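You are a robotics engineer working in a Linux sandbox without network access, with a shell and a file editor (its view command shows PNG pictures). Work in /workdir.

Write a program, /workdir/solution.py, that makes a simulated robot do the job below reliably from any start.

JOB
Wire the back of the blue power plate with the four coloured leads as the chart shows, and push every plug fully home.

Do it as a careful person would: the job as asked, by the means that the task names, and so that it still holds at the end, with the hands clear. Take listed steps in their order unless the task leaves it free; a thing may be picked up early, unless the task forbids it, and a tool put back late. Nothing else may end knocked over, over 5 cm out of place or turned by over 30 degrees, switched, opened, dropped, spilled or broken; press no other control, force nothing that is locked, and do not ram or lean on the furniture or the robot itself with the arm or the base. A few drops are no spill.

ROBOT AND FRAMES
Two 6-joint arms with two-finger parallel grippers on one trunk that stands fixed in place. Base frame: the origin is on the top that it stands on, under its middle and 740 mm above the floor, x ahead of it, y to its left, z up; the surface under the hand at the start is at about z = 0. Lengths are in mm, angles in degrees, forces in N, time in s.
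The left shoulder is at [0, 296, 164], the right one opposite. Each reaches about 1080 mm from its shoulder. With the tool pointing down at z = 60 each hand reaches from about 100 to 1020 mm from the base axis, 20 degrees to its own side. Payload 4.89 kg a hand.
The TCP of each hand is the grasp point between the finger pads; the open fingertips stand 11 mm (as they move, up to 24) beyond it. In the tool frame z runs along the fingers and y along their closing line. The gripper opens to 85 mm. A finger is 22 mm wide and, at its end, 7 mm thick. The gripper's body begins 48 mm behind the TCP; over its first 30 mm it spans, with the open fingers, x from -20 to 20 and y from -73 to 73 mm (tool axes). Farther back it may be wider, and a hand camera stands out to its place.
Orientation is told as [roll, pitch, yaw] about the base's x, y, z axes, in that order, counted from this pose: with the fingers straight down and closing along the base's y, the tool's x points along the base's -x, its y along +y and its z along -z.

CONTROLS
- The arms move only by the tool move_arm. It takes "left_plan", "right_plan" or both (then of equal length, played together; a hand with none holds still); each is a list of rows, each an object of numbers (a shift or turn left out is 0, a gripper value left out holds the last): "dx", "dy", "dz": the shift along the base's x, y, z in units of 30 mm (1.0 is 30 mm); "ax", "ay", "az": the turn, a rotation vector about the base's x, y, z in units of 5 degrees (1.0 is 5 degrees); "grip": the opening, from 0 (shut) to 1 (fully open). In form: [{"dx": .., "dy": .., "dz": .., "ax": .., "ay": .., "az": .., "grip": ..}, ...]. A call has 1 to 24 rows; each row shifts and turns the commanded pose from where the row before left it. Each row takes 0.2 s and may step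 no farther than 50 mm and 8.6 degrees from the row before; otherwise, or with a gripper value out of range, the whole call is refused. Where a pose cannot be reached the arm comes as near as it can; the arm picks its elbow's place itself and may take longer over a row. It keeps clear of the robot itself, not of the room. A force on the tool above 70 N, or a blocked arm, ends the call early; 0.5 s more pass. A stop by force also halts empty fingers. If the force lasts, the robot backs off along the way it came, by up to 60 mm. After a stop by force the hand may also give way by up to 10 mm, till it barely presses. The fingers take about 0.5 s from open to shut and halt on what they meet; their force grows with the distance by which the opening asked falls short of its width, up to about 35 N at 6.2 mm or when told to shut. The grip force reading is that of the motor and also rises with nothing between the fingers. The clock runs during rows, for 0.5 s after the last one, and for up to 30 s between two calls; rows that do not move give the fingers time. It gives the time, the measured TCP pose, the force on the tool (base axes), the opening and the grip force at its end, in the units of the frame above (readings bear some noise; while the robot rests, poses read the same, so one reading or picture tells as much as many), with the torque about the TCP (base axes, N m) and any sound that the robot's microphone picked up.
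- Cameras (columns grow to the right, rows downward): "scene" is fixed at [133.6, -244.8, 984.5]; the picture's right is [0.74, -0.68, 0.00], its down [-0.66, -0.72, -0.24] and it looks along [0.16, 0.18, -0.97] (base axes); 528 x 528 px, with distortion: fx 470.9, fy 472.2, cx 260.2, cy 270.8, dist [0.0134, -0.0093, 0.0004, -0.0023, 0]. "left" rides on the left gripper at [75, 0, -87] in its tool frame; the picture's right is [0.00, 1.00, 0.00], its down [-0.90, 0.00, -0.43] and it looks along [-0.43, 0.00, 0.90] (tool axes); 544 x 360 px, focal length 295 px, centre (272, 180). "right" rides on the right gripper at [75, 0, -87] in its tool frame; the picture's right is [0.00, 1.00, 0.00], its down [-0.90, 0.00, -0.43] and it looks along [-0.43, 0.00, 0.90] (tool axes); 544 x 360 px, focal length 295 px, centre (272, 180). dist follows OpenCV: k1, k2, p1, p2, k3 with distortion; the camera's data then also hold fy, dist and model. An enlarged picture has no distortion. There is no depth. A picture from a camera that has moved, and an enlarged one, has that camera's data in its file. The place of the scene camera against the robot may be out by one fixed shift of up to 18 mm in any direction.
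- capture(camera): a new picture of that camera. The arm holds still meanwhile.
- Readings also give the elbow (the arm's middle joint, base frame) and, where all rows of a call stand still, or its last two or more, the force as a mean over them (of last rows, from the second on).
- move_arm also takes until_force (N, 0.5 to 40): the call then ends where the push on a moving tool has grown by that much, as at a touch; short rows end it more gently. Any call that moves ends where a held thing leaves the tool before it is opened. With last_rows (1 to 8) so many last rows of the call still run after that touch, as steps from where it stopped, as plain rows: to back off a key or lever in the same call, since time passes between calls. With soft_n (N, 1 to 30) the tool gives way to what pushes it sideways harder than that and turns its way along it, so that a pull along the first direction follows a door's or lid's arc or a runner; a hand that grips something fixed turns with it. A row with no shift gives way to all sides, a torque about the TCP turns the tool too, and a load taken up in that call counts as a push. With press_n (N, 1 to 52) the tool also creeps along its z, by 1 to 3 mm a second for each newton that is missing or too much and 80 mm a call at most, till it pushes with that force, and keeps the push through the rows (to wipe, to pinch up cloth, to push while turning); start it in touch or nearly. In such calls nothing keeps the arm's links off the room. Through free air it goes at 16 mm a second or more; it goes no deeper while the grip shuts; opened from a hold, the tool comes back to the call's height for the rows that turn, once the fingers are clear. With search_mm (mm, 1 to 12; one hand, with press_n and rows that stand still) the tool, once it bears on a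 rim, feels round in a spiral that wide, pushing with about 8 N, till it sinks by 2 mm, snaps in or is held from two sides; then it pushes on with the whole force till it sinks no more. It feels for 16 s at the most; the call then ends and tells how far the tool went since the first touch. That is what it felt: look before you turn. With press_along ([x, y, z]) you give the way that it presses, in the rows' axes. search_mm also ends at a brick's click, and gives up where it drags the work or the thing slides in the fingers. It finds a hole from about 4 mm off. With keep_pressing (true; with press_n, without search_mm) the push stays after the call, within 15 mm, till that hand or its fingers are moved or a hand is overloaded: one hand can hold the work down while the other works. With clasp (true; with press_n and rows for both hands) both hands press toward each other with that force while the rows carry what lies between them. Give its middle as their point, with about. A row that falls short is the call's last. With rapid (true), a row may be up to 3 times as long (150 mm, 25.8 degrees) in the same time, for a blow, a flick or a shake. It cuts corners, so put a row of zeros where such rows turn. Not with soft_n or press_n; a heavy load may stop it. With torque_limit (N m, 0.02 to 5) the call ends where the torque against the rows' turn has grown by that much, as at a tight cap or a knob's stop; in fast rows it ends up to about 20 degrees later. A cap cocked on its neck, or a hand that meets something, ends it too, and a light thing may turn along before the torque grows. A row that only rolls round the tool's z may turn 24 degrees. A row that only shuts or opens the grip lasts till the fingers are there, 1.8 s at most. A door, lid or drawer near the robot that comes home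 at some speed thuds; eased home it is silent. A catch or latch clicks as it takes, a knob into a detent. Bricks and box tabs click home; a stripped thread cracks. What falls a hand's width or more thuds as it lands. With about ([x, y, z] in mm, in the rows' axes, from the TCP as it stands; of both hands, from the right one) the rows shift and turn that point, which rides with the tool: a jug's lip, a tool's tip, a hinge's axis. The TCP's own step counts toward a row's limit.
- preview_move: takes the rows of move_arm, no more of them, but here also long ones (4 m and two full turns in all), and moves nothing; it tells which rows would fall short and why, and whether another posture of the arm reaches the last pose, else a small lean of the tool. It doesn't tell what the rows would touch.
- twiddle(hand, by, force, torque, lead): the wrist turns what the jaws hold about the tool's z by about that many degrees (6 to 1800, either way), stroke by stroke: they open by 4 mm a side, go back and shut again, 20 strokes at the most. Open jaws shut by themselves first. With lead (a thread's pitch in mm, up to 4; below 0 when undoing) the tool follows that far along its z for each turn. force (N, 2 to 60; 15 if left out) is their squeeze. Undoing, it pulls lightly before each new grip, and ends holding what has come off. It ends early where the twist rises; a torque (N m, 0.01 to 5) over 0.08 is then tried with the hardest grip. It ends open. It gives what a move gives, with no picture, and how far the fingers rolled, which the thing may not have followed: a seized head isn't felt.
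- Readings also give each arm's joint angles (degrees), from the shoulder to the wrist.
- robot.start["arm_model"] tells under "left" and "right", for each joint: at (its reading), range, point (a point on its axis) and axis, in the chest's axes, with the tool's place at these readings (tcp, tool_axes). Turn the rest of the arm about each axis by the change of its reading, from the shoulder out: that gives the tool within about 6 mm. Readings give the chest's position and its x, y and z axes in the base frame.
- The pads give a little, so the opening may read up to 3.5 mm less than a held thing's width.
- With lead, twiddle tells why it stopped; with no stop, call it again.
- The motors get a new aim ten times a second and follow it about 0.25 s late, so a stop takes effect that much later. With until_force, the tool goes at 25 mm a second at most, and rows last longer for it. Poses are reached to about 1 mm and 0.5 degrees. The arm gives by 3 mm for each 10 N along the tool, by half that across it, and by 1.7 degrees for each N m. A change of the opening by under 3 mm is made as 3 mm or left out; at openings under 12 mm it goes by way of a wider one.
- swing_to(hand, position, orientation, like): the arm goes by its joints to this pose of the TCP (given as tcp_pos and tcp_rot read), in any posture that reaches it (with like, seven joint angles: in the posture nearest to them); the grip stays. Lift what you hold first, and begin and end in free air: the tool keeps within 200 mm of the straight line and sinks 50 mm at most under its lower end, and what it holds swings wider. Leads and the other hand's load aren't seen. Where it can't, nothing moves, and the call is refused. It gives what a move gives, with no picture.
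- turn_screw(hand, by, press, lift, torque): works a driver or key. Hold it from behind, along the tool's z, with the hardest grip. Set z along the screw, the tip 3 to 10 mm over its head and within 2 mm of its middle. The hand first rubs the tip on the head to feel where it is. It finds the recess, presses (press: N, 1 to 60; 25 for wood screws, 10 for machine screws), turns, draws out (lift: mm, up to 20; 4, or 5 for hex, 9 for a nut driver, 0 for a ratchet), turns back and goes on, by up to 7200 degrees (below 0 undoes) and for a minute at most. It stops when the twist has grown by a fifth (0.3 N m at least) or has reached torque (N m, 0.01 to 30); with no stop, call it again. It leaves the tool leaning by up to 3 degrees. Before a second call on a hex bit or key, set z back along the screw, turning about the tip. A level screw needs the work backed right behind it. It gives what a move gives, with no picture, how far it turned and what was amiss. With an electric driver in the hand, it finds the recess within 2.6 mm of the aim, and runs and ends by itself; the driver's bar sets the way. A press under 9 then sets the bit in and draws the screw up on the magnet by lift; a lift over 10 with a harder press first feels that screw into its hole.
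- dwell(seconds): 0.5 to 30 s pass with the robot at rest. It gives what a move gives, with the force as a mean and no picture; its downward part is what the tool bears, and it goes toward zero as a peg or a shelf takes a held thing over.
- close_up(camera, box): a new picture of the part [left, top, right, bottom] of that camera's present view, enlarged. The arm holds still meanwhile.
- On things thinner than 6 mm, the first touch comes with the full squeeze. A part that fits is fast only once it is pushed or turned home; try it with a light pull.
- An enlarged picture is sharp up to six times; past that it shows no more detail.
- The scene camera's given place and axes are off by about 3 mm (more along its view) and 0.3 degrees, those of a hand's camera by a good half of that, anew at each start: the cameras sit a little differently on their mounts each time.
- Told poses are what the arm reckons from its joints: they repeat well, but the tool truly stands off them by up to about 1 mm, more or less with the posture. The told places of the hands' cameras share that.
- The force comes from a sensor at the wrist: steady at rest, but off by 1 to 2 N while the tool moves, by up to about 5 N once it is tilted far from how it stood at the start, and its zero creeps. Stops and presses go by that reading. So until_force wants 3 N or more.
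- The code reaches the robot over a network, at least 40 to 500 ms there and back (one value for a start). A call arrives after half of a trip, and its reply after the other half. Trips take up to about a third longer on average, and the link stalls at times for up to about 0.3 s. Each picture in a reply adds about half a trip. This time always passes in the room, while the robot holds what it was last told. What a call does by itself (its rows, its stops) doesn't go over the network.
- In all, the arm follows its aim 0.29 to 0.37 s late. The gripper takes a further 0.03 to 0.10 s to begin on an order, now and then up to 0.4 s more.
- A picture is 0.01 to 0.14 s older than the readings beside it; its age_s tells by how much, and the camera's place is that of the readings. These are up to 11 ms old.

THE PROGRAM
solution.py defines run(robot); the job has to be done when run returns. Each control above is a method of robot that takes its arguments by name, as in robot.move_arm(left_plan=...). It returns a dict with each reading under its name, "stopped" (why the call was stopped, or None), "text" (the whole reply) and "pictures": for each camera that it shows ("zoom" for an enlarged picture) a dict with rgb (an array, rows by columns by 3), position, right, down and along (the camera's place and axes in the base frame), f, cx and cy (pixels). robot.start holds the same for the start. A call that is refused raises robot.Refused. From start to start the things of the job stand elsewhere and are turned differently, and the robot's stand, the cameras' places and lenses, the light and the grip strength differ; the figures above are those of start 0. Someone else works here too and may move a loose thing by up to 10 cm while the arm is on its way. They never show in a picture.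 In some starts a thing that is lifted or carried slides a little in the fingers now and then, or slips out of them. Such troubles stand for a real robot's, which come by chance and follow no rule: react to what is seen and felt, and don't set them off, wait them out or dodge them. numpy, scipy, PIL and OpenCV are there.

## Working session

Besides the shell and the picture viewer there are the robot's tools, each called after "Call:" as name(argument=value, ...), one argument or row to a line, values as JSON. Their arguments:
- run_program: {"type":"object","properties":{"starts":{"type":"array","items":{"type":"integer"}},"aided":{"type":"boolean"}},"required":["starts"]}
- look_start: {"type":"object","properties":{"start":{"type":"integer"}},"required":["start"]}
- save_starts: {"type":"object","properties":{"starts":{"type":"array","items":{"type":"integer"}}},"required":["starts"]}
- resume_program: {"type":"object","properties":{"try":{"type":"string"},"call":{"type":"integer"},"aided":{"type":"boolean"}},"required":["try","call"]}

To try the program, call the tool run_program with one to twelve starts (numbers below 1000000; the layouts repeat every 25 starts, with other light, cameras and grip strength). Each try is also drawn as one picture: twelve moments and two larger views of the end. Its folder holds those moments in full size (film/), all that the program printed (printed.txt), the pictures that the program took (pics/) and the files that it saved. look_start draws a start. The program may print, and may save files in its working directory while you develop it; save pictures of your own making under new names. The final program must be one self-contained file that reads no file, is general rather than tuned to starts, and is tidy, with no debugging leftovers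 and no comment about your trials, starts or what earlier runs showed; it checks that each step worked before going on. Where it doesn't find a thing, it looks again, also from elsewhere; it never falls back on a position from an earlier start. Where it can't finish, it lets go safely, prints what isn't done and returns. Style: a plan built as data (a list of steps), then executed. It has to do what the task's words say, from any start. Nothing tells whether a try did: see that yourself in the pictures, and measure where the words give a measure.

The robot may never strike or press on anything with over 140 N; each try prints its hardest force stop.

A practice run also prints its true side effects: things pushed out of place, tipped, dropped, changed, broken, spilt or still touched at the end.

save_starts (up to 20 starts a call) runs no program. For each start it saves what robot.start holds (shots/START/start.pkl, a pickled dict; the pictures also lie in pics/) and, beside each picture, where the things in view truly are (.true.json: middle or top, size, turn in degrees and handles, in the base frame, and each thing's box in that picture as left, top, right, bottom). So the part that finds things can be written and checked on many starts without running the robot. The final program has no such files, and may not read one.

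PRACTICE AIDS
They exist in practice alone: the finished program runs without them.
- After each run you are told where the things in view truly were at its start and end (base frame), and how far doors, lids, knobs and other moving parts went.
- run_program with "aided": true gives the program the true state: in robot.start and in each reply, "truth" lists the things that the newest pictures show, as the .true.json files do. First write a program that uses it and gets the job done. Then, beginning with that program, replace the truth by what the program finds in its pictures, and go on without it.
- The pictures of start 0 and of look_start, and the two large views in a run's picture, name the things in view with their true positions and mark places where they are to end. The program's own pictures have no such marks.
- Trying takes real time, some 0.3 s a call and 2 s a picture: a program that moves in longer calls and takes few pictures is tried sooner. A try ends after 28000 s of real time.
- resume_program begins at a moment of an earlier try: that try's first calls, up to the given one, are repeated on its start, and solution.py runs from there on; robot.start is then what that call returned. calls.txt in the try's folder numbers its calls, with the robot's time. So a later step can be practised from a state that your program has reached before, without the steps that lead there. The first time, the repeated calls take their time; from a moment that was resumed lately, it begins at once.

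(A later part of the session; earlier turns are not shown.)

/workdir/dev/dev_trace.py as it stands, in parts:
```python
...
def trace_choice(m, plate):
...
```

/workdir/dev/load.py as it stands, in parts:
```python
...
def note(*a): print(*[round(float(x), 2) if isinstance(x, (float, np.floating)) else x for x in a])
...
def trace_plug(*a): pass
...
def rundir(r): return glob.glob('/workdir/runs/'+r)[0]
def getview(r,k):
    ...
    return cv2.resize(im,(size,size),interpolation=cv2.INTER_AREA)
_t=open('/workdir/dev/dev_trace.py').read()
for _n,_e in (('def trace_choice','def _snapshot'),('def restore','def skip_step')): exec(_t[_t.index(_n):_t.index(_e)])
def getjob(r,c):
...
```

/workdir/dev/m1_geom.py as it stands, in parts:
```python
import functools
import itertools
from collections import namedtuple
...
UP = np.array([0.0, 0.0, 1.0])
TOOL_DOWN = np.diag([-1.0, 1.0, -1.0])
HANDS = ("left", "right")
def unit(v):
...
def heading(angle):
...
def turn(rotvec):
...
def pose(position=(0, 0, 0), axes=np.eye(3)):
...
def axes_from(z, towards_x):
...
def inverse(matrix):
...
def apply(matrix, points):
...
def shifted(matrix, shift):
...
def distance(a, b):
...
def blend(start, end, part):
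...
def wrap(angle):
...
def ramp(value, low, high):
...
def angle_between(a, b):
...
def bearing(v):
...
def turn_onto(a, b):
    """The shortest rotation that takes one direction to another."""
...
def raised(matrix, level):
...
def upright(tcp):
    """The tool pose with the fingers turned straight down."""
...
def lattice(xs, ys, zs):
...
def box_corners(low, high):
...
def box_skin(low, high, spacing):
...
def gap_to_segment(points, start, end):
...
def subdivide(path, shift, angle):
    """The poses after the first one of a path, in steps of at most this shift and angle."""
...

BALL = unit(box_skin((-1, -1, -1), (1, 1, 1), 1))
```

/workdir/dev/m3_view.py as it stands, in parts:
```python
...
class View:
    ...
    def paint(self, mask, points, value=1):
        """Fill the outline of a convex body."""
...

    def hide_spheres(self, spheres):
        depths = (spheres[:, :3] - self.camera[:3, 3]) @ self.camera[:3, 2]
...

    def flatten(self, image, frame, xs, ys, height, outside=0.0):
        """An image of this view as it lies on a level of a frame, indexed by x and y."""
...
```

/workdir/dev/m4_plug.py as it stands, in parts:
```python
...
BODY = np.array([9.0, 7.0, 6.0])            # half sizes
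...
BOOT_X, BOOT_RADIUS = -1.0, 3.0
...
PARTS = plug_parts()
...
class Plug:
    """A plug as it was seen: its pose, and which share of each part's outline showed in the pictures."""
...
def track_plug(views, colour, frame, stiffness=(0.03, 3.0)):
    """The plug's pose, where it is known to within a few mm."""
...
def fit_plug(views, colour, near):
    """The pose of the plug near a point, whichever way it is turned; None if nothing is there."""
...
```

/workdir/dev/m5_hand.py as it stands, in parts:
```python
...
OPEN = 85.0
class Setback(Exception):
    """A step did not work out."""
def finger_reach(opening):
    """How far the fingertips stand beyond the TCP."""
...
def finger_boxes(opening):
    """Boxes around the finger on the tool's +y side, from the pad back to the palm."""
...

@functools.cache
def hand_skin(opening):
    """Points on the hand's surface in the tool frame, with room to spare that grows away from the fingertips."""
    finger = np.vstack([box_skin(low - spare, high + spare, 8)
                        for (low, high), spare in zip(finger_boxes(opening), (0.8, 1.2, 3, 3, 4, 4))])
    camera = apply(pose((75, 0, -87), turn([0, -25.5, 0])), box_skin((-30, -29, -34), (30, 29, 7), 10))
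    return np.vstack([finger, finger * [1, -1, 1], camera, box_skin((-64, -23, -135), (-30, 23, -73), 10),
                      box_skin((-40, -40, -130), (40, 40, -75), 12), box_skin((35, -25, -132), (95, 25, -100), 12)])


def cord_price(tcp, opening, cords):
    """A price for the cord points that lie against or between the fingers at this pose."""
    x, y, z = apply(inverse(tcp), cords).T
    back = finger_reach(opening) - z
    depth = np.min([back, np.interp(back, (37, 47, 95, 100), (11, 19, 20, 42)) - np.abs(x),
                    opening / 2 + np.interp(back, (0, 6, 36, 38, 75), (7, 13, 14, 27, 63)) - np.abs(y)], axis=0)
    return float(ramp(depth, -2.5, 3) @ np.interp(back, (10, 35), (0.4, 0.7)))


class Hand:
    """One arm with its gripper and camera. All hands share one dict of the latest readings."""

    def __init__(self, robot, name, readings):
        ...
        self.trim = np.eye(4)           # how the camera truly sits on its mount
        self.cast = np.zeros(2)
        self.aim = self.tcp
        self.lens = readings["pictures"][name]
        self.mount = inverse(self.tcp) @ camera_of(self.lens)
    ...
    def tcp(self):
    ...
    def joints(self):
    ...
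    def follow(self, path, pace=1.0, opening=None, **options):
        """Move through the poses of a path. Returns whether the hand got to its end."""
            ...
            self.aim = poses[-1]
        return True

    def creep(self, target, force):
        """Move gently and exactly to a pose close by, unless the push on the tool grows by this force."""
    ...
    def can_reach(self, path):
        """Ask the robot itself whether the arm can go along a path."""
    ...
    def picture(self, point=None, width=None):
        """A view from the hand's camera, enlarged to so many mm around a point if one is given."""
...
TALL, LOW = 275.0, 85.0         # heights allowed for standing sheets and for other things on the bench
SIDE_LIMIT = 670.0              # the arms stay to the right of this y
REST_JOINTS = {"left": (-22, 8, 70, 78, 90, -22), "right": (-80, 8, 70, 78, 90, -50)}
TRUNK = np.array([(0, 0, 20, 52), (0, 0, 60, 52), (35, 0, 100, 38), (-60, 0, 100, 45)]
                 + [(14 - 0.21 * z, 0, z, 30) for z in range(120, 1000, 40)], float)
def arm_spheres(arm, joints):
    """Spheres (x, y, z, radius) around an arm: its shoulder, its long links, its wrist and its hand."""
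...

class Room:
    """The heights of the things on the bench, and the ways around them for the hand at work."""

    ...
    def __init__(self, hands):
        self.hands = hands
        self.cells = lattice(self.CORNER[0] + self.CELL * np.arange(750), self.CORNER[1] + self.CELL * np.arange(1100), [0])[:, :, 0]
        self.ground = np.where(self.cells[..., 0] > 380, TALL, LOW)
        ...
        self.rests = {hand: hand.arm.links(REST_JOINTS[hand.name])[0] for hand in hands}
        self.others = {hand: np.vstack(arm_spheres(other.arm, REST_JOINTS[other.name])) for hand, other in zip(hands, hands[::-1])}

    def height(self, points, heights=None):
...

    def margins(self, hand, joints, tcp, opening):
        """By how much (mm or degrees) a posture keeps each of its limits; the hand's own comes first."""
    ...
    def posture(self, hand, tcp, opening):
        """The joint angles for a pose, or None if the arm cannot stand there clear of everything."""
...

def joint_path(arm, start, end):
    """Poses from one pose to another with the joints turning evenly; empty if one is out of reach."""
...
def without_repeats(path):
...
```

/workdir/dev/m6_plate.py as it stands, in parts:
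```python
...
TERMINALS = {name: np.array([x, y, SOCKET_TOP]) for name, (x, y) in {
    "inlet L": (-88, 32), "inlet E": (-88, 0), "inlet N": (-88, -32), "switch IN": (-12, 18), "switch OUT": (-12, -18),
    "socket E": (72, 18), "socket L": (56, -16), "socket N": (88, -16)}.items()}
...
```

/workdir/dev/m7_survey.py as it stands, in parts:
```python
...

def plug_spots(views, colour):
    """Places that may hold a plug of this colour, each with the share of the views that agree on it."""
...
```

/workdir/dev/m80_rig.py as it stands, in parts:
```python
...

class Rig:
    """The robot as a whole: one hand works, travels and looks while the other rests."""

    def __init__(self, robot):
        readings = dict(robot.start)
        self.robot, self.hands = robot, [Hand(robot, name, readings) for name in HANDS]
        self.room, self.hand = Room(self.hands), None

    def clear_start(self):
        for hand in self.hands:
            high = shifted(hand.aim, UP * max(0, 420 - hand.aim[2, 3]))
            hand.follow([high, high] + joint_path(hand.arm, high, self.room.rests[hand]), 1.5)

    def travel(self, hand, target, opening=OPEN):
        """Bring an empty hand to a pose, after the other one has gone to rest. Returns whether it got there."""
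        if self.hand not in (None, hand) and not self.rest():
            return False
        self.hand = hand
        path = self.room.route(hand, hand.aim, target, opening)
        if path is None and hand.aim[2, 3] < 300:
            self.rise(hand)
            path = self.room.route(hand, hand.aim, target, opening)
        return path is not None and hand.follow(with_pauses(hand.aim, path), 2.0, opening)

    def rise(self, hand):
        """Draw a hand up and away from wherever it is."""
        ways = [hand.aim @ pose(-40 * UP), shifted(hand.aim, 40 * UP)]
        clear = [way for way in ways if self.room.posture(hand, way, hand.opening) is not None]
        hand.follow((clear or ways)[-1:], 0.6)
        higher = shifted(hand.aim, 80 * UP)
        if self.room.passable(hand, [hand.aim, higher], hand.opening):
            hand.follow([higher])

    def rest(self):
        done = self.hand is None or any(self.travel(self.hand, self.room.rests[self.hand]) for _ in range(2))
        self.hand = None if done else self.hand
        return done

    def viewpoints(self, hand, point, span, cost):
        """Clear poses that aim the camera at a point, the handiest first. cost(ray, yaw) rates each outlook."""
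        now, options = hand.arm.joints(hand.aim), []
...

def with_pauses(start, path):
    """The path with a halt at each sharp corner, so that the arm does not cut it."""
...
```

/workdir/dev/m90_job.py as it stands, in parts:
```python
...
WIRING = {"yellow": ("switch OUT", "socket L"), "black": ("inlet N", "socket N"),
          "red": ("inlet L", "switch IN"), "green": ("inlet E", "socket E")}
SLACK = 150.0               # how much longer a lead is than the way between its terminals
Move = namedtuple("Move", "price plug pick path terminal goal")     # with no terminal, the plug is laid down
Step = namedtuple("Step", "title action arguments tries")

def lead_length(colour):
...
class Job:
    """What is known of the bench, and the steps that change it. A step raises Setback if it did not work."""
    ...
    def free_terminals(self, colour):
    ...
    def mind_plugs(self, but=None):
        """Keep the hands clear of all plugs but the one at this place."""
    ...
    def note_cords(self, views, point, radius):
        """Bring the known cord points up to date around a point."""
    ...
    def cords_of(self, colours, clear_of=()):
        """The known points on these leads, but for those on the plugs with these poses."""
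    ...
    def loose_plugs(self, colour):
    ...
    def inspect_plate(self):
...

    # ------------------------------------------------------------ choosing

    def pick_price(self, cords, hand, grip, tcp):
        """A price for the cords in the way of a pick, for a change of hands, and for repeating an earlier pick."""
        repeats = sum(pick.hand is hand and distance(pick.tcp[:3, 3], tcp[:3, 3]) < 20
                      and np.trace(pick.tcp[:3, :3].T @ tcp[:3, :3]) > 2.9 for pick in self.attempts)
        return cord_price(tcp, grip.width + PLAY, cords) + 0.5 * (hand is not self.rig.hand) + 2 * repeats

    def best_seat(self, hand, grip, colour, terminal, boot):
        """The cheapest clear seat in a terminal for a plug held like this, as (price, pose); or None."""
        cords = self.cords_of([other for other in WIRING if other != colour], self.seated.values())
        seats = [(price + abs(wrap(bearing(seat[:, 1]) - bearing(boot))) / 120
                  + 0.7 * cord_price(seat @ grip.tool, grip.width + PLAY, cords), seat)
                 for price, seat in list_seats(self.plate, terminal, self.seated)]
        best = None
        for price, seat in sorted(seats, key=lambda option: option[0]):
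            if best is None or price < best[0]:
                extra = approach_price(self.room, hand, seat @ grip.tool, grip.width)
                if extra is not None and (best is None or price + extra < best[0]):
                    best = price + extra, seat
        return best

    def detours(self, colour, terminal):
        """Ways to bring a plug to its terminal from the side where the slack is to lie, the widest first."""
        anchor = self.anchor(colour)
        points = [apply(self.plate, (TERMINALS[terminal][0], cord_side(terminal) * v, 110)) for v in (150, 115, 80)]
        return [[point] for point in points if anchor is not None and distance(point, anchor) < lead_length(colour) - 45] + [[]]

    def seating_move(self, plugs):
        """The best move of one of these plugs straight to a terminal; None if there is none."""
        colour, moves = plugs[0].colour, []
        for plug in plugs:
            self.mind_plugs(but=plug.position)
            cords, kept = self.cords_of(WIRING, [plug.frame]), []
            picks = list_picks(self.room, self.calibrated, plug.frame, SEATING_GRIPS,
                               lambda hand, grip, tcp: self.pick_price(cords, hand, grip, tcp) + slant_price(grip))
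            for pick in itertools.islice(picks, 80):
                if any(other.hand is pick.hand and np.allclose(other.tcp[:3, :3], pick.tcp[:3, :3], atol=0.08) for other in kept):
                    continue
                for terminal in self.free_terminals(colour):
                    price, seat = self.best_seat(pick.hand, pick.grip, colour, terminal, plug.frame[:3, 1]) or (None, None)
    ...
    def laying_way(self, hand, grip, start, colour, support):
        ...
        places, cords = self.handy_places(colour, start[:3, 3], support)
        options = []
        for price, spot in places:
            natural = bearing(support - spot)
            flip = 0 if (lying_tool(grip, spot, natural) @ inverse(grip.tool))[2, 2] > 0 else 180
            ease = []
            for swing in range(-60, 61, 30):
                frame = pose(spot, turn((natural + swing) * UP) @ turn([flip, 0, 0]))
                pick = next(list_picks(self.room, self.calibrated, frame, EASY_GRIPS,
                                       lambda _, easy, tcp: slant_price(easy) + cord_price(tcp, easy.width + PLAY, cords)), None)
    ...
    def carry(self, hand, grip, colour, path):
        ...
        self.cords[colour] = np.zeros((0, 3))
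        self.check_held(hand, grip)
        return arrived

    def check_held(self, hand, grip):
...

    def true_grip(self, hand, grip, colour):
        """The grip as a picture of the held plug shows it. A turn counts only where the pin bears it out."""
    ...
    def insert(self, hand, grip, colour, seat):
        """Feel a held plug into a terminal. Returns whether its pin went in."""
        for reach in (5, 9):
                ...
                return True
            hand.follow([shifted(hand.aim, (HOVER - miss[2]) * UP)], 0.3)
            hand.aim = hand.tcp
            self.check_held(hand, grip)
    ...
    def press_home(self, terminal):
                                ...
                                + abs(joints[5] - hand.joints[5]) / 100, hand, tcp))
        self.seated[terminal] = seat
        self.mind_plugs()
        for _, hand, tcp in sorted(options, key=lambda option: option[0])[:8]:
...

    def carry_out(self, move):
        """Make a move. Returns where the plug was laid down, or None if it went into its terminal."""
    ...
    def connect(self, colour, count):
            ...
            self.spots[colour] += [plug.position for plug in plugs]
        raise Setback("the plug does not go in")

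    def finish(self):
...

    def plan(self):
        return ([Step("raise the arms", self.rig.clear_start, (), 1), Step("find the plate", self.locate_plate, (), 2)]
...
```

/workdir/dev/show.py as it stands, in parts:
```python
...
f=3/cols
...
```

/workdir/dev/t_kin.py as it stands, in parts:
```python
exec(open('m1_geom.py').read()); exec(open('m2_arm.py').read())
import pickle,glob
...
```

```bash
cd /workdir/dev; cat > x1.py <<'E'

def run(robot):
    job = Job(robot); rig = job.rig; L, R = rig.hands
    rig.clear_start()
    x = unit([0, 1, -1]); z = unit([0, 1, 1]); P = pose((330, -100, 260), np.column_stack([x, np.cross(z, x), z]))
    def go(hand, tcp, opening):
        high = raised(tcp, 330)
        return hand.follow(joint_path(hand.arm, hand.aim, high) + [high, tcp], 1.5, opening)
    A = P @ pose((-1, 25, finger_reach(4) - 4), axes_from(-UP, np.array([0, -1.0, 0])))
    note("A", L.arm.joints(A), go(L, A, 4))
    for s in (30, 15, 0):
        along = heading(s)
        B = P @ pose((3 - finger_reach(12)) * along - 2 * heading(s + 90), axes_from(along, -heading(s + 90)))
        far = B @ pose(-90 * UP)
        note("B", s, R.arm.joints(B), go(R, far, 24) if s == 30 else R.follow([far]))
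        note(R.can_reach([B]), R.follow([B], 0.3), R.tcp[:3, 3] - B[:3, 3])
        L.picture(); R.picture()
        for k in range(5):
            t = shifted(R.aim, 2 * P[:3, 1])
            ok = R.follow([t], 0.2, until_force=5)
            note("closer", k, ok, R.tcp[:3, 3] - t[:3, 3])
            if not ok: break
        R.follow([B, far], 0.5)
    note(robot.start["text"][:100])
E
python3 build.py x1.py
```

```text
1838 lines
```

Call:
run_program(
  starts=[0],
  aided=true,
)

```text
start 0: the program ran to its end; ended at 55 s after 36 calls; force stops 0; side effects: none; picture: runs/016_start0/film.png
truly, at the start (base frame, mm): red lead middle [398.0, 97.0, 21.0]; red plug middle [449.0, 59.0, 6.0], turned 16.0 degrees; red plug middle [392.0, 153.0, 6.0], turned 3.0 degrees; green lead middle [390.0, -192.0, 19.0]; green plug middle [269.0, -142.0, 6.0], turned 120.0 degrees; green plug middle [498.0, -106.0, 6.0], turned -138.0 degrees; yellow lead middle [283.0, -207.0, 5.0]; yellow plug middle [317.0, -323.0, 6.0], turned 31.0 degrees; yellow plug middle [219.0, -138.0, 6.0], turned 122.0 degrees; black lead middle [469.0, -302.0, 3.0]; black plug middle [484.0, -166.0, 6.0], turned 1.0 degrees; black plug middle [429.0, -432.0, 7.0], turned 162.0 degrees; wiring chart middle [651.0, -77.0, 133.0], turned -85.0 degrees; clamped power plate middle [371.0, -103.0, 25.0], turned -87.0 degrees; light bulb middle [444.0, 284.0, 41.0], turned -84.0 degrees
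truly, at the end (base frame, mm): red lead middle [398.0, 97.0, 21.0]; red plug middle [449.0, 59.0, 6.0], turned 16.0 degrees; red plug middle [392.0, 153.0, 6.0], turned 3.0 degrees; green lead middle [390.0, -192.0, 19.0]; green plug middle [269.0, -142.0, 6.0], turned 120.0 degrees; green plug middle [498.0, -106.0, 6.0], turned -138.0 degrees; yellow lead middle [283.0, -207.0, 5.0]; yellow plug middle [317.0, -323.0, 6.0], turned 31.0 degrees; yellow plug middle [219.0, -138.0, 6.0], turned 122.0 degrees; black plug middle [429.0, -432.0, 7.0], turned 162.0 degrees; clamped power plate middle [371.0, -103.0, 25.0], turned -87.0 degrees; wiring chart middle [651.0, -77.0, 133.0], turned -85.0 degrees; selector knob middle [254.0, 230.0, 11.0], turned -59.0 degrees; shade ring middle [348.0, 239.0, 8.0], turned -84.0 degrees
```

```bash
cd /workdir/dev; grep -v "   mv" ../runs/016_start0/log.txt | cut -c1-330; grep "   mv" ../runs/016_start0/log.txt | cut -c1-330 | tail -5; python3 show.py 016_start0 0-5; python3 - <<'E'
import cv2,glob
a=cv2.imread('/workdir/v/a.png'); f=sorted(glob.glob('/workdir/runs/016_start0/film/*'))[5]; b=cv2.imread(f); print(b.shape)
b=cv2.resize(b,None,fx=720/b.shape[0],fy=720/b.shape[0]); import numpy as np
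cv2.imwrite('/workdir/v/a.png',cv2.resize(np.hstack([a,b]),None,fx=.6,fy=.6,interpolation=cv2.INTER_AREA))
E
```

```text
  12.0 c3 w6 A [  35.04   -4.81  124.02  149.07   54.62 -135.24] True
  16.7 c4 w9 B 30 [  3.6   -6.06 111.77  68.77  50.02 157.08] True
  19.5 c6 w11 True True [-0.13  0.25  0.45]
  19.5 c7 w12    view 0 left [379.5 -24.9 336.7] [-0.43 -0.64 -0.64] 295
  19.5 c8 w12    view 1 right [ 451.5 -139.   299.5] [-0.83  0.4  -0.4 ] 295
  21.6 c9 w13 closer 0 True [0.47 0.25 0.35]
  22.9 c10 w14 closer 1 True [0.37 0.85 0.35]
  24.2 c11 w15 closer 2 True [0.07 0.05 0.35]
  25.5 c12 w16 closer 3 True [0.57 0.55 0.35]
  26.8 c13 w16 closer 4 True [1.07 0.15 0.25]
  30.4 c15 w19 B 15 [  1.13 -18.06 122.08  84.27  46.53 166.94] True
  33.2 c17 w20 True True [-0.17  0.48  0.12]
  33.2 c18 w21    view 2 left [379.5 -24.9 336.7] [-0.43 -0.64 -0.64] 295
  33.2 c19 w21    view 3 right [ 433.  -160.3  320.3] [-0.65  0.54 -0.54] 295
  35.3 c20 w22 closer 0 True [0.13 0.28 0.12]
  36.6 c21 w23 closer 1 True [-0.07  0.08  0.12]
  37.9 c22 w24 closer 2 True [0.63 0.18 0.22]
  39.2 c23 w24 closer 3 True [0.93 0.58 0.42]
  40.5 c24 w25 closer 4 True [1.73 0.08 0.42]
  44.2 c26 w27 B 0 [   0.    -29.64  132.53  102.89   45.   -179.99] True
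  44.2 c27 w28 PREVIEW right hand would fall short: row 1 (row 1: joint 6 at its end (1 is at the shoulder); short by 19.0 mm and 0.0 degrees; no clear posture reaches the last pose from here; it does with the tool turned by [15.0, 0.0, 0.0] degrees about the base axes)
  46.5 c28 w29 False False [  0.   -14.15  13.55]
  46.5 c29 w29    view 4 left [379.5 -24.9 336.7] [-0.43 -0.64 -0.64] 295
  46.5 c30 w30    view 5 right [ 407.5 -191.6  350.2] [-0.43  0.64 -0.64] 295
  48.6 c31 w31 closer 0 True [-0.1  0.  -0.2]
  50.0 c32 w32 closer 1 True [ 0.3  0.2 -0.3]
  51.3 c33 w32 closer 2 True [-0.6  0.1 -0.3]
  52.6 c34 w33 closer 3 True [ 0.3 -0.2 -0.5]
  53.9 c35 w34 closer 4 True [ 0.1  0.4 -0.1]
  55.1 c36 w35 clock: 0.0
left_tcp_pos: [560.5, 32.0, 357.4]
left_tcp_rot: [-0.1, -0.1, 0.1]
left_ft_force: [0.0, 0
  55.1 c36 w35 cpu 0.77
  50.0 c32 w32    mv r 2 {'until_force': 5} [328.3, -128.8, 288.1] [-45.1, 0.0, -179.7] F [0.4, -0.2, -0.5] [0.09, 0.05, -0.01] o 24.1
  51.3 c33 w32    mv r 2 {'until_force': 5} [325.4, -128.9, 288.1] [-45.1, 0.0, -179.7] F [0.6, -0.1, -0.7] [0.11, 0.08, 0.01] o 24.1
  52.6 c34 w33    mv r 2 {'until_force': 5} [324.3, -129.2, 287.9] [-45.1, 0.0, -179.7] F [0.5, 0.3, -0.9] [0.08, 0.07, 0.01] o 24.1
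  53.9 c35 w34    mv r 2 {'until_force': 5} [322.1, -128.6, 288.3] [-45.1, 0.0, -179.7] F [0.7, -0.6, 0.0] [0.08, 0.05, -0.01] o 24.1
  55.1 c36 w35    mv r 6  [323.6, -127.3, 285.3] [-45.2, 0.0, -179.7] F [-0.2, -0.4, -0.8] [0.13, -0.01, -0.05] o 24.1 right hand out of reach, approached as far as the arm can: row 1 (row 1: joint 6 at its end (1 is at the shoulder); short by 19.0 mm and 0.0 degrees)
(400, 640, 3)
```

View /workdir/v/a.png

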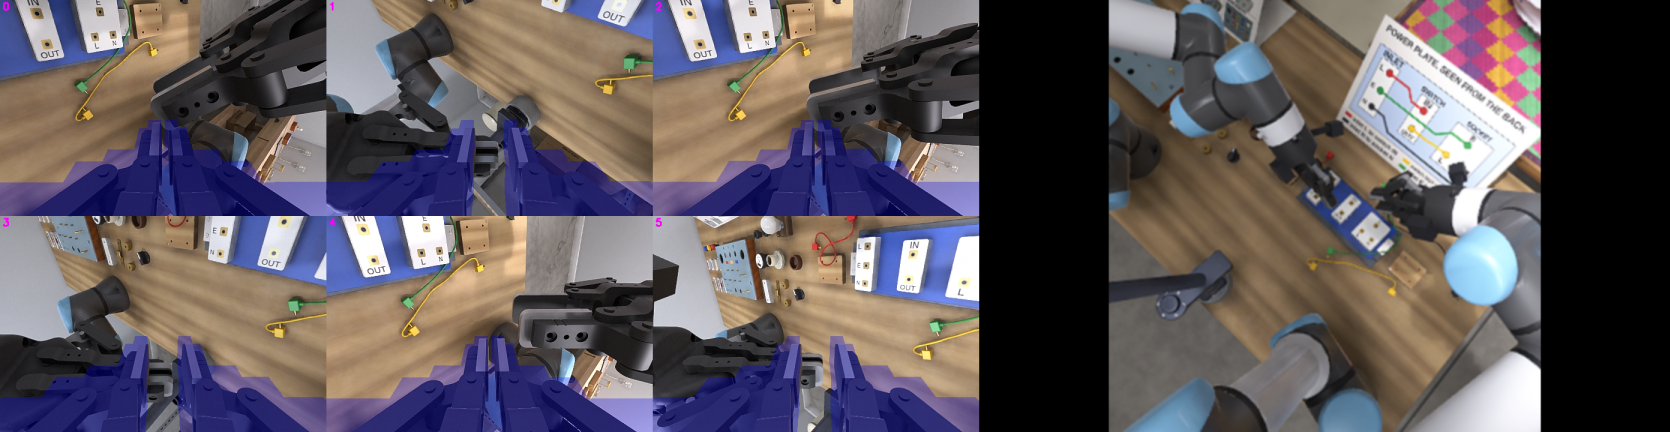

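```bash
cd /workdir/dev; mkdir -p old/direct; cp m*.py old/direct/; cat > e.py <<'E'
from sub import *
sub('m1_geom.py','import functools\n','import contextlib\nimport functools\nimport heapq\n')
sub('m1_geom.py','''BALL = unit(''','''def by_price(options, surcharge=lambda *_: 0):
    """Options (tuples, the price first) with their surcharges added, the cheapest first and none that is infinite.

    A surcharge is only worked out when it is needed.
    """
    ready = []
    for k, (price, *details) in enumerate(sorted(options, key=lambda option: option[0]) + [(np.inf,)]):
        while ready and ready[0][0] <= price and ready[0][0] < np.inf:
            total, _, chosen = heapq.heappop(ready)
            yield total, *chosen
        if price < np.inf:
            heapq.heappush(ready, (price + surcharge(*details), k, details))


BALL = unit(''')
cut('m5_hand.py','@functools.cache\ndef hand_skin','def cord_price','''@functools.cache
def hand_boxes(opening):
    """Boxes around the whole hand in the tool frame, with room to spare that grows away from the fingertips."""
    finger = finger_boxes(opening) + np.multiply.outer((0.8, 1.2, 3, 3, 4, 4), [[-1], [1]])
    behind = [[(-64, -23, -135), (-30, 23, -73)], [(-40, -40, -130), (40, 40, -75)],
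              [(35, -29, -132), (80, 29, -79)], [(80, -29, -125), (114, 29, -68)]]
    return np.vstack([finger, np.sort(finger * [1, -1, 1], axis=1), behind])


@functools.cache
def hand_skin(opening):
    return np.vstack([box_skin(low, high, 8 if high[2] > -30 else 12) for low, high in hand_boxes(opening)])


def gap_to_hand(tcp, opening, points):
    """How close these points come to a hand at this pose."""
    local = apply(inverse(tcp), points).T
    return min(np.maximum(low[:, None] - local, local - high[:, None]).max(axis=0).min() for low, high in hand_boxes(round(opening)))


''')
sub('m5_hand.py','''        self.cast = np.zeros(2)
''','''        self.cast = np.zeros(2)
        self.partner = None
''')
sub('m5_hand.py','''class Room:
''','''Stance = namedtuple("Stance", "tcp opening arm palm")


def stance(hand, tcp, opening):
    *arm, palm = arm_spheres(hand.arm, hand.arm.joints(tcp))
    return Stance(tcp, opening, np.vstack(arm), palm)


def sphere_gap(these, those):
    return (cdist(these[:, :3], those[:, :3]) - these[:, 3:] - those[:, 3]).min()


class Room:
''')
sub('m5_hand.py','''        self.hands = hands
        self.cells''','''        self.cells''')
sub('m5_hand.py','''        self.others = {hand: np.vstack(arm_spheres(other.arm, REST_JOINTS[other.name])) for hand, other in zip(hands, hands[::-1])}
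''','''        self.stances = {hand: stance(hand, self.rests[hand], OPEN) for hand in hands}

    @contextlib.contextmanager
    def standing(self, hand, tcp, opening):
        """Reckon with a hand at this pose, not at rest, while its partner moves."""
        before, self.stances[hand] = self.stances[hand], stance(hand, tcp, opening)
        try:
            yield
        finally:
            self.stances[hand] = before
''')
cut('m5_hand.py','    def margins(self','def joint_path','''    def margins(self, hand, joints, tcp, opening, berth):
        """By how much (mm or degrees) a posture keeps each of its limits. berth is the gap due to the other hand."""
        skin, limits, other = apply(tcp, hand_skin(round(opening))), hand.arm.limits, self.stances[hand.partner]
        yield min((joints - limits[:, 0]).min() - 6, (limits[:, 1] - joints).min() - 6,
                  joints[2] - 22, 155 - joints[2], 68 - abs(joints[4] - 90))
        yield max(-9.0, (skin[:, 2] - self.height(skin)).min())
        shoulder, links, wrist, palm = arm_spheres(hand.arm, joints)
        moving, whole = np.vstack([links, wrist]), np.vstack([links, wrist, palm])
        shell = (moving[:, None, :3] + (moving[:, None, 3:] + 20) * BALL).reshape(-1, 3)
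        yield (shell[:, 2] - self.height(shell)).min()
        yield SIDE_LIMIT - max(shell[:, 1].max(), palm[:, 1].max() + 40)
        yield sphere_gap(whole, TRUNK) - 25
        yield min(sphere_gap(palm, np.vstack([shoulder, links])), sphere_gap(wrist, np.vstack([shoulder, links[:8]]))) - 10
        yield min(sphere_gap(whole, other.arm), sphere_gap(moving, other.palm)) - 35
        yield gap_to_hand(other.tcp, other.opening, skin) - berth if sphere_gap(palm, other.palm) < 80 else 0

    def strain(self, hand, tcp, opening, berth=25):
        """A price for a pose that grows as the arm nears its limits; infinite if it cannot stand there clear of everything."""
        joints = hand.arm.joints(tcp)
        if joints is None or any(margin < 0 for margin in self.margins(hand, joints, tcp, opening, berth)):
            return np.inf
        return 2 * (ramp(joints[2], 138, 155) + ramp(joints[2], 45, 22) + ramp(abs(joints[4] - 90), 48, 68) + ramp(abs(joints[5]), 145, 170))

    def passable(self, hand, path, opening, berth=25):
        """Whether a path is clear. If it begins too close to something, it must not come any closer."""
        last = hand.arm.joints(path[0])
        if last is None:
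            return False
        least = [0 if margin >= 0 else margin - 0.5 for margin in self.margins(hand, last, path[0], opening, berth)]
        for step in subdivide(path, 22, 7):
            joints = hand.arm.joints(step)
            if joints is None or np.abs(joints - last).max() > 40:
                return False
            for k, margin in enumerate(self.margins(hand, joints, step, opening, berth)):
                if margin < least[k]:
                    return False
                least[k] = min(0, max(least[k], margin - 0.5))
            last = joints
        return True

    def body(self, hand, joints):
        """Spheres around the trunk and the arms, as far as they can block the view of a hand's camera."""
        return np.vstack([TRUNK, self.stances[hand.partner].arm, *arm_spheres(hand.arm, joints)[:2]])

    def in_sight(self, hand, joints, eye, point):
        spheres = self.body(hand, joints)
        line = point + np.outer(np.linspace(0.15, 1, 30), eye - point)
        return bool(np.all(gap_to_segment(spheres[:, :3], eye, point) > spheres[:, 3] + 18) and np.all(line[:, 2] > self.height(line)))

    def exits(self, hand, tcp, opening):
        """Clear ways from a pose up to where the hand is over all cords."""
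        for level, back, part in itertools.product((CRUISE, 260, 125), (0, 70), (0, 1, 0.5)):
            out = tcp @ pose(-back * UP)
            high = raised(out, level)
            way = [tcp, out, raised(out, min(110, out[2, 3] + 50)), blend(high, upright(high), part)]
            if self.passable(hand, way, opening):
                yield way

    def route(self, hand, start, end, opening):
        """A clear path between two poses, as direct as may be; None if there is none."""
        hubs = [[], [self.rests[hand]]] + [[upright(raised(blend(start, end, part), 380))] for part in (0.5, 0, 1)]
        hubs += [hubs[3] + hubs[4], hubs[3] + hubs[1] + hubs[4]]
        for count in (1, 5):
            rises, sinks = (list(itertools.islice(self.exits(hand, tcp, opening), count)) for tcp in (start, end))
            for hub, rise, sink in itertools.product(hubs, rises, sinks):
                stops = rise[-1:] + hub + sink[-1:]
                legs = [joint_path(hand.arm, *leg) for leg in zip(stops, stops[1:])]
                swing = sum(legs, [])
                if all(legs) and min(tcp[2, 3] for tcp in swing) > 120 and self.passable(hand, rise[-1:] + swing, opening):
                    return without_repeats(rise + swing + sink[::-1])
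        return None


''')
sub('m5_hand.py','''SIDE_LIMIT = 670.0 ''','''CRUISE = 150.0                  # the least height at which a hand goes from place to place
SIDE_LIMIT = 670.0 ''')
cut('m80_rig.py','class Rig','def with_pauses','''class Rig:
    """The robot as a whole: one hand travels and looks while the other rests or holds still."""

    def __init__(self, robot):
        readings = dict(robot.start)
        self.robot, self.hands = robot, [Hand(robot, name, readings) for name in HANDS]
        self.hands[0].partner, self.hands[1].partner = self.hands[::-1]
        self.room = Room(self.hands)

    def clear_start(self):
        for hand in self.hands:
            high = raised(hand.aim, 420)
            hand.follow([high, high] + joint_path(hand.arm, high, self.room.rests[hand]), 1.5)

    def resting(self, hand):
        return distance(hand.aim, self.room.rests[hand]) < 8

    def drive(self, hand, target, opening):
        path = self.room.route(hand, hand.aim, target, opening)
        if path is None: note("NO ROUTE", hand.name, hand.aim[:3, 3], target[:3, 3])  #D
        return path is not None and hand.follow(with_pauses(hand.aim, path), 2.0, opening)

    def make_room(self, hand):
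        """Send a hand's partner to rest, unless it is meant to stand where it is. Returns whether that worked."""
        place = self.room.stances[hand.partner].tcp
        with self.room.standing(hand, hand.aim, hand.opening):
            return distance(hand.partner.aim, place) < 8 or any(self.drive(hand.partner, place, OPEN) for _ in range(2))

    def travel(self, hand, target, opening=OPEN):
        """Bring an empty hand to a pose. Returns whether it got there."""
        return self.make_room(hand) and self.drive(hand, target, opening)

    def viewpoints(self, hands, point, span, cost):
        """Clear poses that aim a camera at a point, the handiest first. cost(ray, yaw) rates each outlook."""
        def surcharge(hand, tcp):
            price = self.room.strain(hand, tcp, OPEN) / 3
            return price if price < np.inf and self.room.in_sight(hand, hand.arm.joints(tcp), (tcp @ hand.mount)[:3, 3], point) else np.inf

        options = []
        rays = [turn(tilt * heading(a)) @ -UP for tilt, step in ((0, 360), (14, 60), (28, 30), (42, 30), (55, 20))
                for a in range(0, 360, step)]
        for ray, yaw in itertools.product(rays, range(-180, 180, 30)):
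            price = cost(ray, yaw)
            for hand, stretch in itertools.product(hands if price < 12 else (), (1, 1.35, 1.8)):
                tcp = pose(point - span * stretch * ray, axes_from(ray, heading(yaw + 90))) @ inverse(hand.mount)
                joints = hand.arm.joints(tcp)
                if joints is not None and tcp[2, 3] > 125:
                    options.append((price + 4 * (stretch - 1) + distance(joints, hand.joints) / 200 + 1.5 * self.resting(hand), hand, tcp))
        return by_price(options, surcharge)

    def look(self, hands, point, span, cost, width=None):
        """A picture of a point from about this far away, by whichever of these hands is best placed; or None."""
        for _, hand, tcp in itertools.islice(self.viewpoints(hands, point, span, cost), 8):
            if self.travel(hand, tcp):
                return self.picture(hand, None if width is None else point, width)
        return None

    def picture(self, hand, point=None, width=None):
        """A view from where a hand stands, with the robot's own parts marked as hiding what is behind them."""
        view = hand.picture(point, width)
        for *middle, radius in self.room.body(hand, hand.joints):
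            view.hide(middle + 1.25 * radius * BALL)
        for low, high in hand_boxes(round(hand.partner.opening)):
            view.hide(apply(hand.partner.tcp, box_corners(low, high)))
        return view

    def look_around(self, hands, point, span, width, views=(), blocked=lambda ray: 0):
        """Bring these pictures of a point up to three, from above and from different sides."""
        views = list(views)

        def cost(ray, _):
            rays = [unit(point - view.camera[:3, 3]) for view in views]
            price = abs(angle_between(ray, -UP) - (28 if rays else 0)) / 10 + blocked(tuple(ray))
            price += sum(max(0, 26 - angle_between(ray, other)) / 2 for other in rays)
            return price + (25 * max(0, 0.18 - abs(np.linalg.det([ray, *rays]))) if len(rays) == 2 else 0)

        for _ in range(3 - len(views)):
            views += filter(None, [self.look(hands, point, span, cost, width)])
        return views


''')
cut('m3_view.py','    def hide_spheres','    def flatten','''    def hide(self, points):
        """Mark a convex body as blocking the view, if it is in front of the camera."""
        if np.all((points - self.camera[:3, 3]) @ self.camera[:3, 2] > 5):
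            self.paint(self.hidden, points)

''')
E
python3 e.py
cat > m81_plan.py <<'E'


# ---------------------------------------------------------------- ways to hold and carry a lead
# One hand, the giver, pinches the cord beside a plug and holds it up. The other, the taker,
# grips the plug from behind by its broad faces and puts it into its terminal.

Grip = namedtuple("Grip", "price tool")                 # tool: the tool's pose in the plug's frame
Pinch = namedtuple("Pinch", "price hand tcp opening")
CORD_WIDTH, PLUG_WIDTH = 4.0, 2 * BODY[2]
PINCH_OPENINGS, GRIP_OPENING, RELEASE_OPENING = (22.0, 14.0), 26.0, 19.0
STANDOFF = 50.0             # how far the fingers come and go along their own length
HOVER = 26.0                # how far over its seat a plug is checked before it goes in
PLUG_BOXES = [(-BODY - 1, BODY + 1), ((BOOT_X - 3, 7, -3.5), (BOOT_X + 3, 15, 3.5))]
PLUG_SKIN = np.vstack([box_skin(-BODY, BODY, 4), PARTS["pin"][::6]])


def list_grips():
    grips = []
    for slant, edge, side in itertools.product(range(-30, 61, 15), (5, 8, 11), (-1, 1)):
        along, across = heading(slant), heading(slant + 90)
        tip = np.array([3.5, edge, 0]) - 11 * np.abs(across)
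        grips.append(Grip((slant / 35) ** 2 + (11 - edge) / 10,
                          pose(tip - finger_reach(PLUG_WIDTH) * along, axes_from(along, side * across))))
    return grips


GRIPS = list_grips()
PINCH_TURNS = [turn(yaw * UP) @ turn([roll, pitch, 0]) @ TOOL_DOWN for yaw in range(0, 180, 15)
               for roll, pitch in [(0, a) for a in (0, 15, -15, 30, -30, 45, -45)] + [(a, 0) for a in (15, -15, 30, -30)]]


def fitting_grips(held):
    """The grips that keep clear of a giver who holds the plug at this pose (in its tool frame), the best first."""
    def tightness(tool):
        coming = [held @ tool @ pose(-back * UP) for back in (0, 15, 35)]
        gap = min(gap_to_hand(np.eye(4), CORD_WIDTH, apply(tcp, hand_skin(round(GRIP_OPENING)))) for tcp in coming)
        skin = apply(held @ tool, hand_skin(round(PLUG_WIDTH)))
        gap = min(gap, *(gap_to_hand(pose(-back * UP), RELEASE_OPENING, skin) for back in (0, 20, 45)))
        return 2 * ramp(gap, 5, 1) if gap > 1 else np.inf

    grips = []
    for grip in itertools.starmap(Grip, by_price(GRIPS, tightness)):
        if not any(np.allclose(grip.tool[:3, :3], other.tool[:3, :3]) for other in grips):
            grips.append(grip)
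    return grips


def list_pinches(room, hands, spots, own, cost):
    """The clear ways to pinch a cord, the best first.

    spots are (price, stretch of the cord), own are all points on that cord, and cost(hand, tcp, opening) rates the rest.
    """
    def surcharge(hand, tcp, opening):
        price = room.strain(hand, shifted(tcp, 1.5 * UP), opening)
        if price == np.inf or not room.passable(hand, [shifted(tcp, 1.5 * UP), tcp @ pose(-STANDOFF * UP)], opening):
            return np.inf
        x, y, z = apply(inverse(tcp), own).T
        touched = own[(np.abs(y) > opening / 2 - 3) | (z < finger_reach(opening) - 28)]
        skin = apply(shifted(tcp, 1.5 * UP), hand_skin(round(opening)))
        tight = sum(np.any(skin[:, 2] < room.height(skin + 3 * heading(a))) for a in range(0, 360, 90))
        return price + min(tight, 2) + cord_price(tcp, opening, touched) + cost(hand, tcp, opening)

    options = []
    for (price, stretch), axes, opening in itertools.product(spots, PINCH_TURNS, PINCH_OPENINGS):
        skew = abs(unit(stretch[len(stretch) // 2] - stretch[0]) @ axes[:, 1])
        if skew > 0.6:
            continue
        reach = finger_reach(opening)
        tcp = pose(stretch.mean(axis=0) + (5 - reach) * axes[:, 2], axes)
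        tips = apply(tcp, box_skin((-11, -opening / 2 - 7, reach), (11, opening / 2 + 7, reach), 11))
        tcp = shifted(tcp, UP * max(0, (room.height(tips) - tips[:, 2]).max()))
        x, y, z = apply(inverse(tcp), stretch).T
        hold = ramp(reach - z, 0.5, 4.5) @ ((np.abs(x) < 11) & (np.abs(y) < opening / 2 - 2))
        if hold > 1.2:
            price += 3 * ramp(hold, 4.5, 1) + 5 * skew ** 2 + 3 * (1 + axes[2, 2]) + (opening < 20)
            options += [(price, hand, tcp @ pose(axes=turn(flip * UP)), opening) for hand in hands for flip in (0, 180)]
    return itertools.starmap(Pinch, by_price(options, surcharge))


def seat_frame(plate, terminal, angle):
    """The pose of a plug that is home in a terminal, with its boot at this angle to the plate's length."""
    return plate @ pose(TERMINALS[terminal] + BODY[0] * UP, np.column_stack([-UP, heading(angle), heading(angle - 90)]))


def list_seats(plate, terminal, taken):
    """The poses for a plug in a terminal, each with a price that is low where the cord leads away from the others."""
    hole, seats = TERMINALS[terminal], []
    for angle in range(0, 360, 15):
        way = heading(angle)
        crowding = sum(ramp(gap_to_segment(other, hole, hole + 55 * way), 30, 8) * (2 if name in taken else 5)
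                       for name, other in TERMINALS.items() if name != terminal)
        seats.append((crowding + 2 * (1 - way[1] * cord_side(terminal)), seat_frame(plate, terminal, angle)))
    return seats


def cord_side(terminal):
    """On which side of the plate the slack of a terminal's lead is to lie."""
    return -1 if TERMINALS[terminal][1] < 0 else 1


def meeting_turns(start, taker):
    """Turns (price, rotation) that bring a giver at this pose and a taker at that pose to share the lean between them."""
    between = np.degrees(Rotation.from_matrix(turn_onto(start[:3, 2], taker[:3, 2])).as_rotvec())
    for share, sway, swing in itertools.product((0.5, 0.35, 0.65), (0, -0.35, 0.35), range(-180, 180, 20)):
        down = turn(share * between) @ start[:3, 2] + sway * unit(between)
        yield 3 * abs(share - 0.5) + 2 * abs(sway) + abs(swing) / 150, turn(swing * UP) @ turn_onto(down, -UP)


def carry_path(room, hand, start, end, width, detours=((),)):
    """A low, clear path for a hand with a lead, by way of the first of the detours that works; or None."""
    shortest = wrap(bearing(upright(end)[:, 0]) - bearing(upright(start)[:, 0]))
    for swing, detour, level, part in itertools.product((shortest, shortest - np.copysign(360, shortest)), detours,
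                                                        (CRUISE, 125, 190), (0, 1)):
        rise, sink = ([tcp, raised(tcp, min(level, max(tcp[2, 3] + 25, 115))), raised(blend(tcp, upright(tcp), part), level)]
                      for tcp in (start, end))
        stops = np.array([rise[2][:3, 3], *([x, y, level] for x, y, _ in detour), sink[2][:3, 3]])
        run = np.cumsum(np.append(0, np.linalg.norm(np.diff(stops, axis=0), axis=1) + 1))
        unswung = pose(axes=turn(-swing * UP)) @ sink[2]
        across = [pose([np.interp(at, run / run[-1], stops[:, k]) for k in range(3)],
                       turn(swing * at * UP) @ blend(rise[2], unswung, at)[:3, :3])
                  for at in np.unique(np.append(run[1:] / run[-1], (0.2, 0.4, 0.6, 0.8)))]
        path = rise[:2] + across + sink[::-1]
        if room.passable(hand, path, width):
            return without_repeats(path)
    return None
E
cat > e.py <<'E'
from sub import *
sub('m7_survey.py','''def plug_spots(''','''def trace_cord(points, frame, length):
    """The line of a plug's cord in steps of 3 mm, from its boot on as far as it can be followed through these points."""
    line, way = list(apply(frame, [(BOOT_X, y, 0) for y in (7, 10, 13)])), frame[:3, 1]
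    while 3 * len(line) < length:
        offsets = points - line[-1]
        gaps, ahead = np.linalg.norm(offsets, axis=1), unit(offsets) @ way
        misfit = np.where((gaps > 3.5) & (ahead > 0.1), gaps + 14 * (1 - ahead), np.inf)
        if misfit.min(initial=np.inf) < 24:
            way = unit(np.exp(-misfit / 2.5) @ offsets)
        elif len(line) > 8:
            break
        line.append(np.maximum(line[-1] + 3 * way, (-np.inf, -np.inf, 2.2)))
    return np.array(line)


def plug_spots(''')
cut('m90_job.py','Move = namedtuple','Step = namedtuple','''Meeting = namedtuple("Meeting", "price grip frame path")        # frame: the plug's pose; path: the giver's way there
''')
cut('m90_job.py','    # ------------------------------------------------------------ choosing','    def true_grip','''    # ------------------------------------------------------------ choosing

    def other_cords(self, colour):
        return self.cords_of([other for other in WIRING if other != colour], self.seated.values())

    def pinches_by(self, plug, length):
        """The best way for each hand and side to pinch a cord within this length of its plug."""
        self.mind_plugs(but=plug.position)
        own = self.cords_of([plug.colour], [plug.frame])
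        line, others, skin = trace_cord(own, plug.frame, length), self.other_cords(plug.colour), apply(plug.frame, PLUG_SKIN)
        spots = [(k / 6, line[k:k + 8]) for k in range(len(line) - 7) if k < 6 or k % 2]

        def cost(hand, tcp, opening):
            repeats = sum(pinch.hand is hand and distance(pinch.tcp, tcp) < 12 for pinch in self.attempts)
            return (2 * cord_price(tcp, opening, others) + 3 * cord_price(tcp, opening, skin) + 2 * repeats
                    + (apply(inverse(tcp), plug.position)[0] < 0))

        best = {}
        for pinch in itertools.islice(list_pinches(self.room, self.hands, spots, own, cost), 150):
            best.setdefault((pinch.hand, apply(inverse(pinch.tcp), plug.position)[0] < 0), pinch)
        return list(best.values())

    def seats_for(self, hand, grip, colour):
        """The seats that a hand can bring a plug to with this grip: (price, terminal, pose)."""
        cords = self.other_cords(colour)

        def surcharge(_, seat):
            tcp = seat @ grip.tool
            return (max(self.room.strain(hand, place, RELEASE_OPENING) for place in (shifted(tcp, -2 * UP), tcp @ pose(-STANDOFF * UP)))
                    + 0.7 * cord_price(tcp, RELEASE_OPENING, cords))

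        return list(by_price([(price, terminal, seat) for terminal in self.free_terminals(colour)
                              for price, seat in list_seats(self.plate, terminal, self.seated)], surcharge))

    def reception_price(self, taker, tcp, seats):
        """The price for a taker to close on a plug at this pose and to turn to the handiest of these seats."""
        price = self.room.strain(taker, tcp, GRIP_OPENING, 0)
        if price < np.inf:
            roll = taker.arm.joints(tcp)[5]
            price = (max(price, self.room.strain(taker, tcp @ pose(-2 * STANDOFF * UP), GRIP_OPENING, 0))
                     + min((cost + abs(turned - roll) / 90 for cost, turned in seats), default=np.inf))
        return price

    def meeting_spots(self, colour, origin):
        """Places over the plate where a plug may change hands: (price, place)."""
        anchor, terminals, spots = self.anchor(colour), self.free_terminals(colour), []
        for u, v in itertools.product(range(-200, 201, 50), (-110, -55, 0, 55, 110)):
            spot = apply(self.plate, (u, v, 150))
            price = (distance(spot, origin) + min(distance((u, v, 150), TERMINALS[name]) for name in terminals)) / 150
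            if anchor is None:
                spots.append((price, spot))
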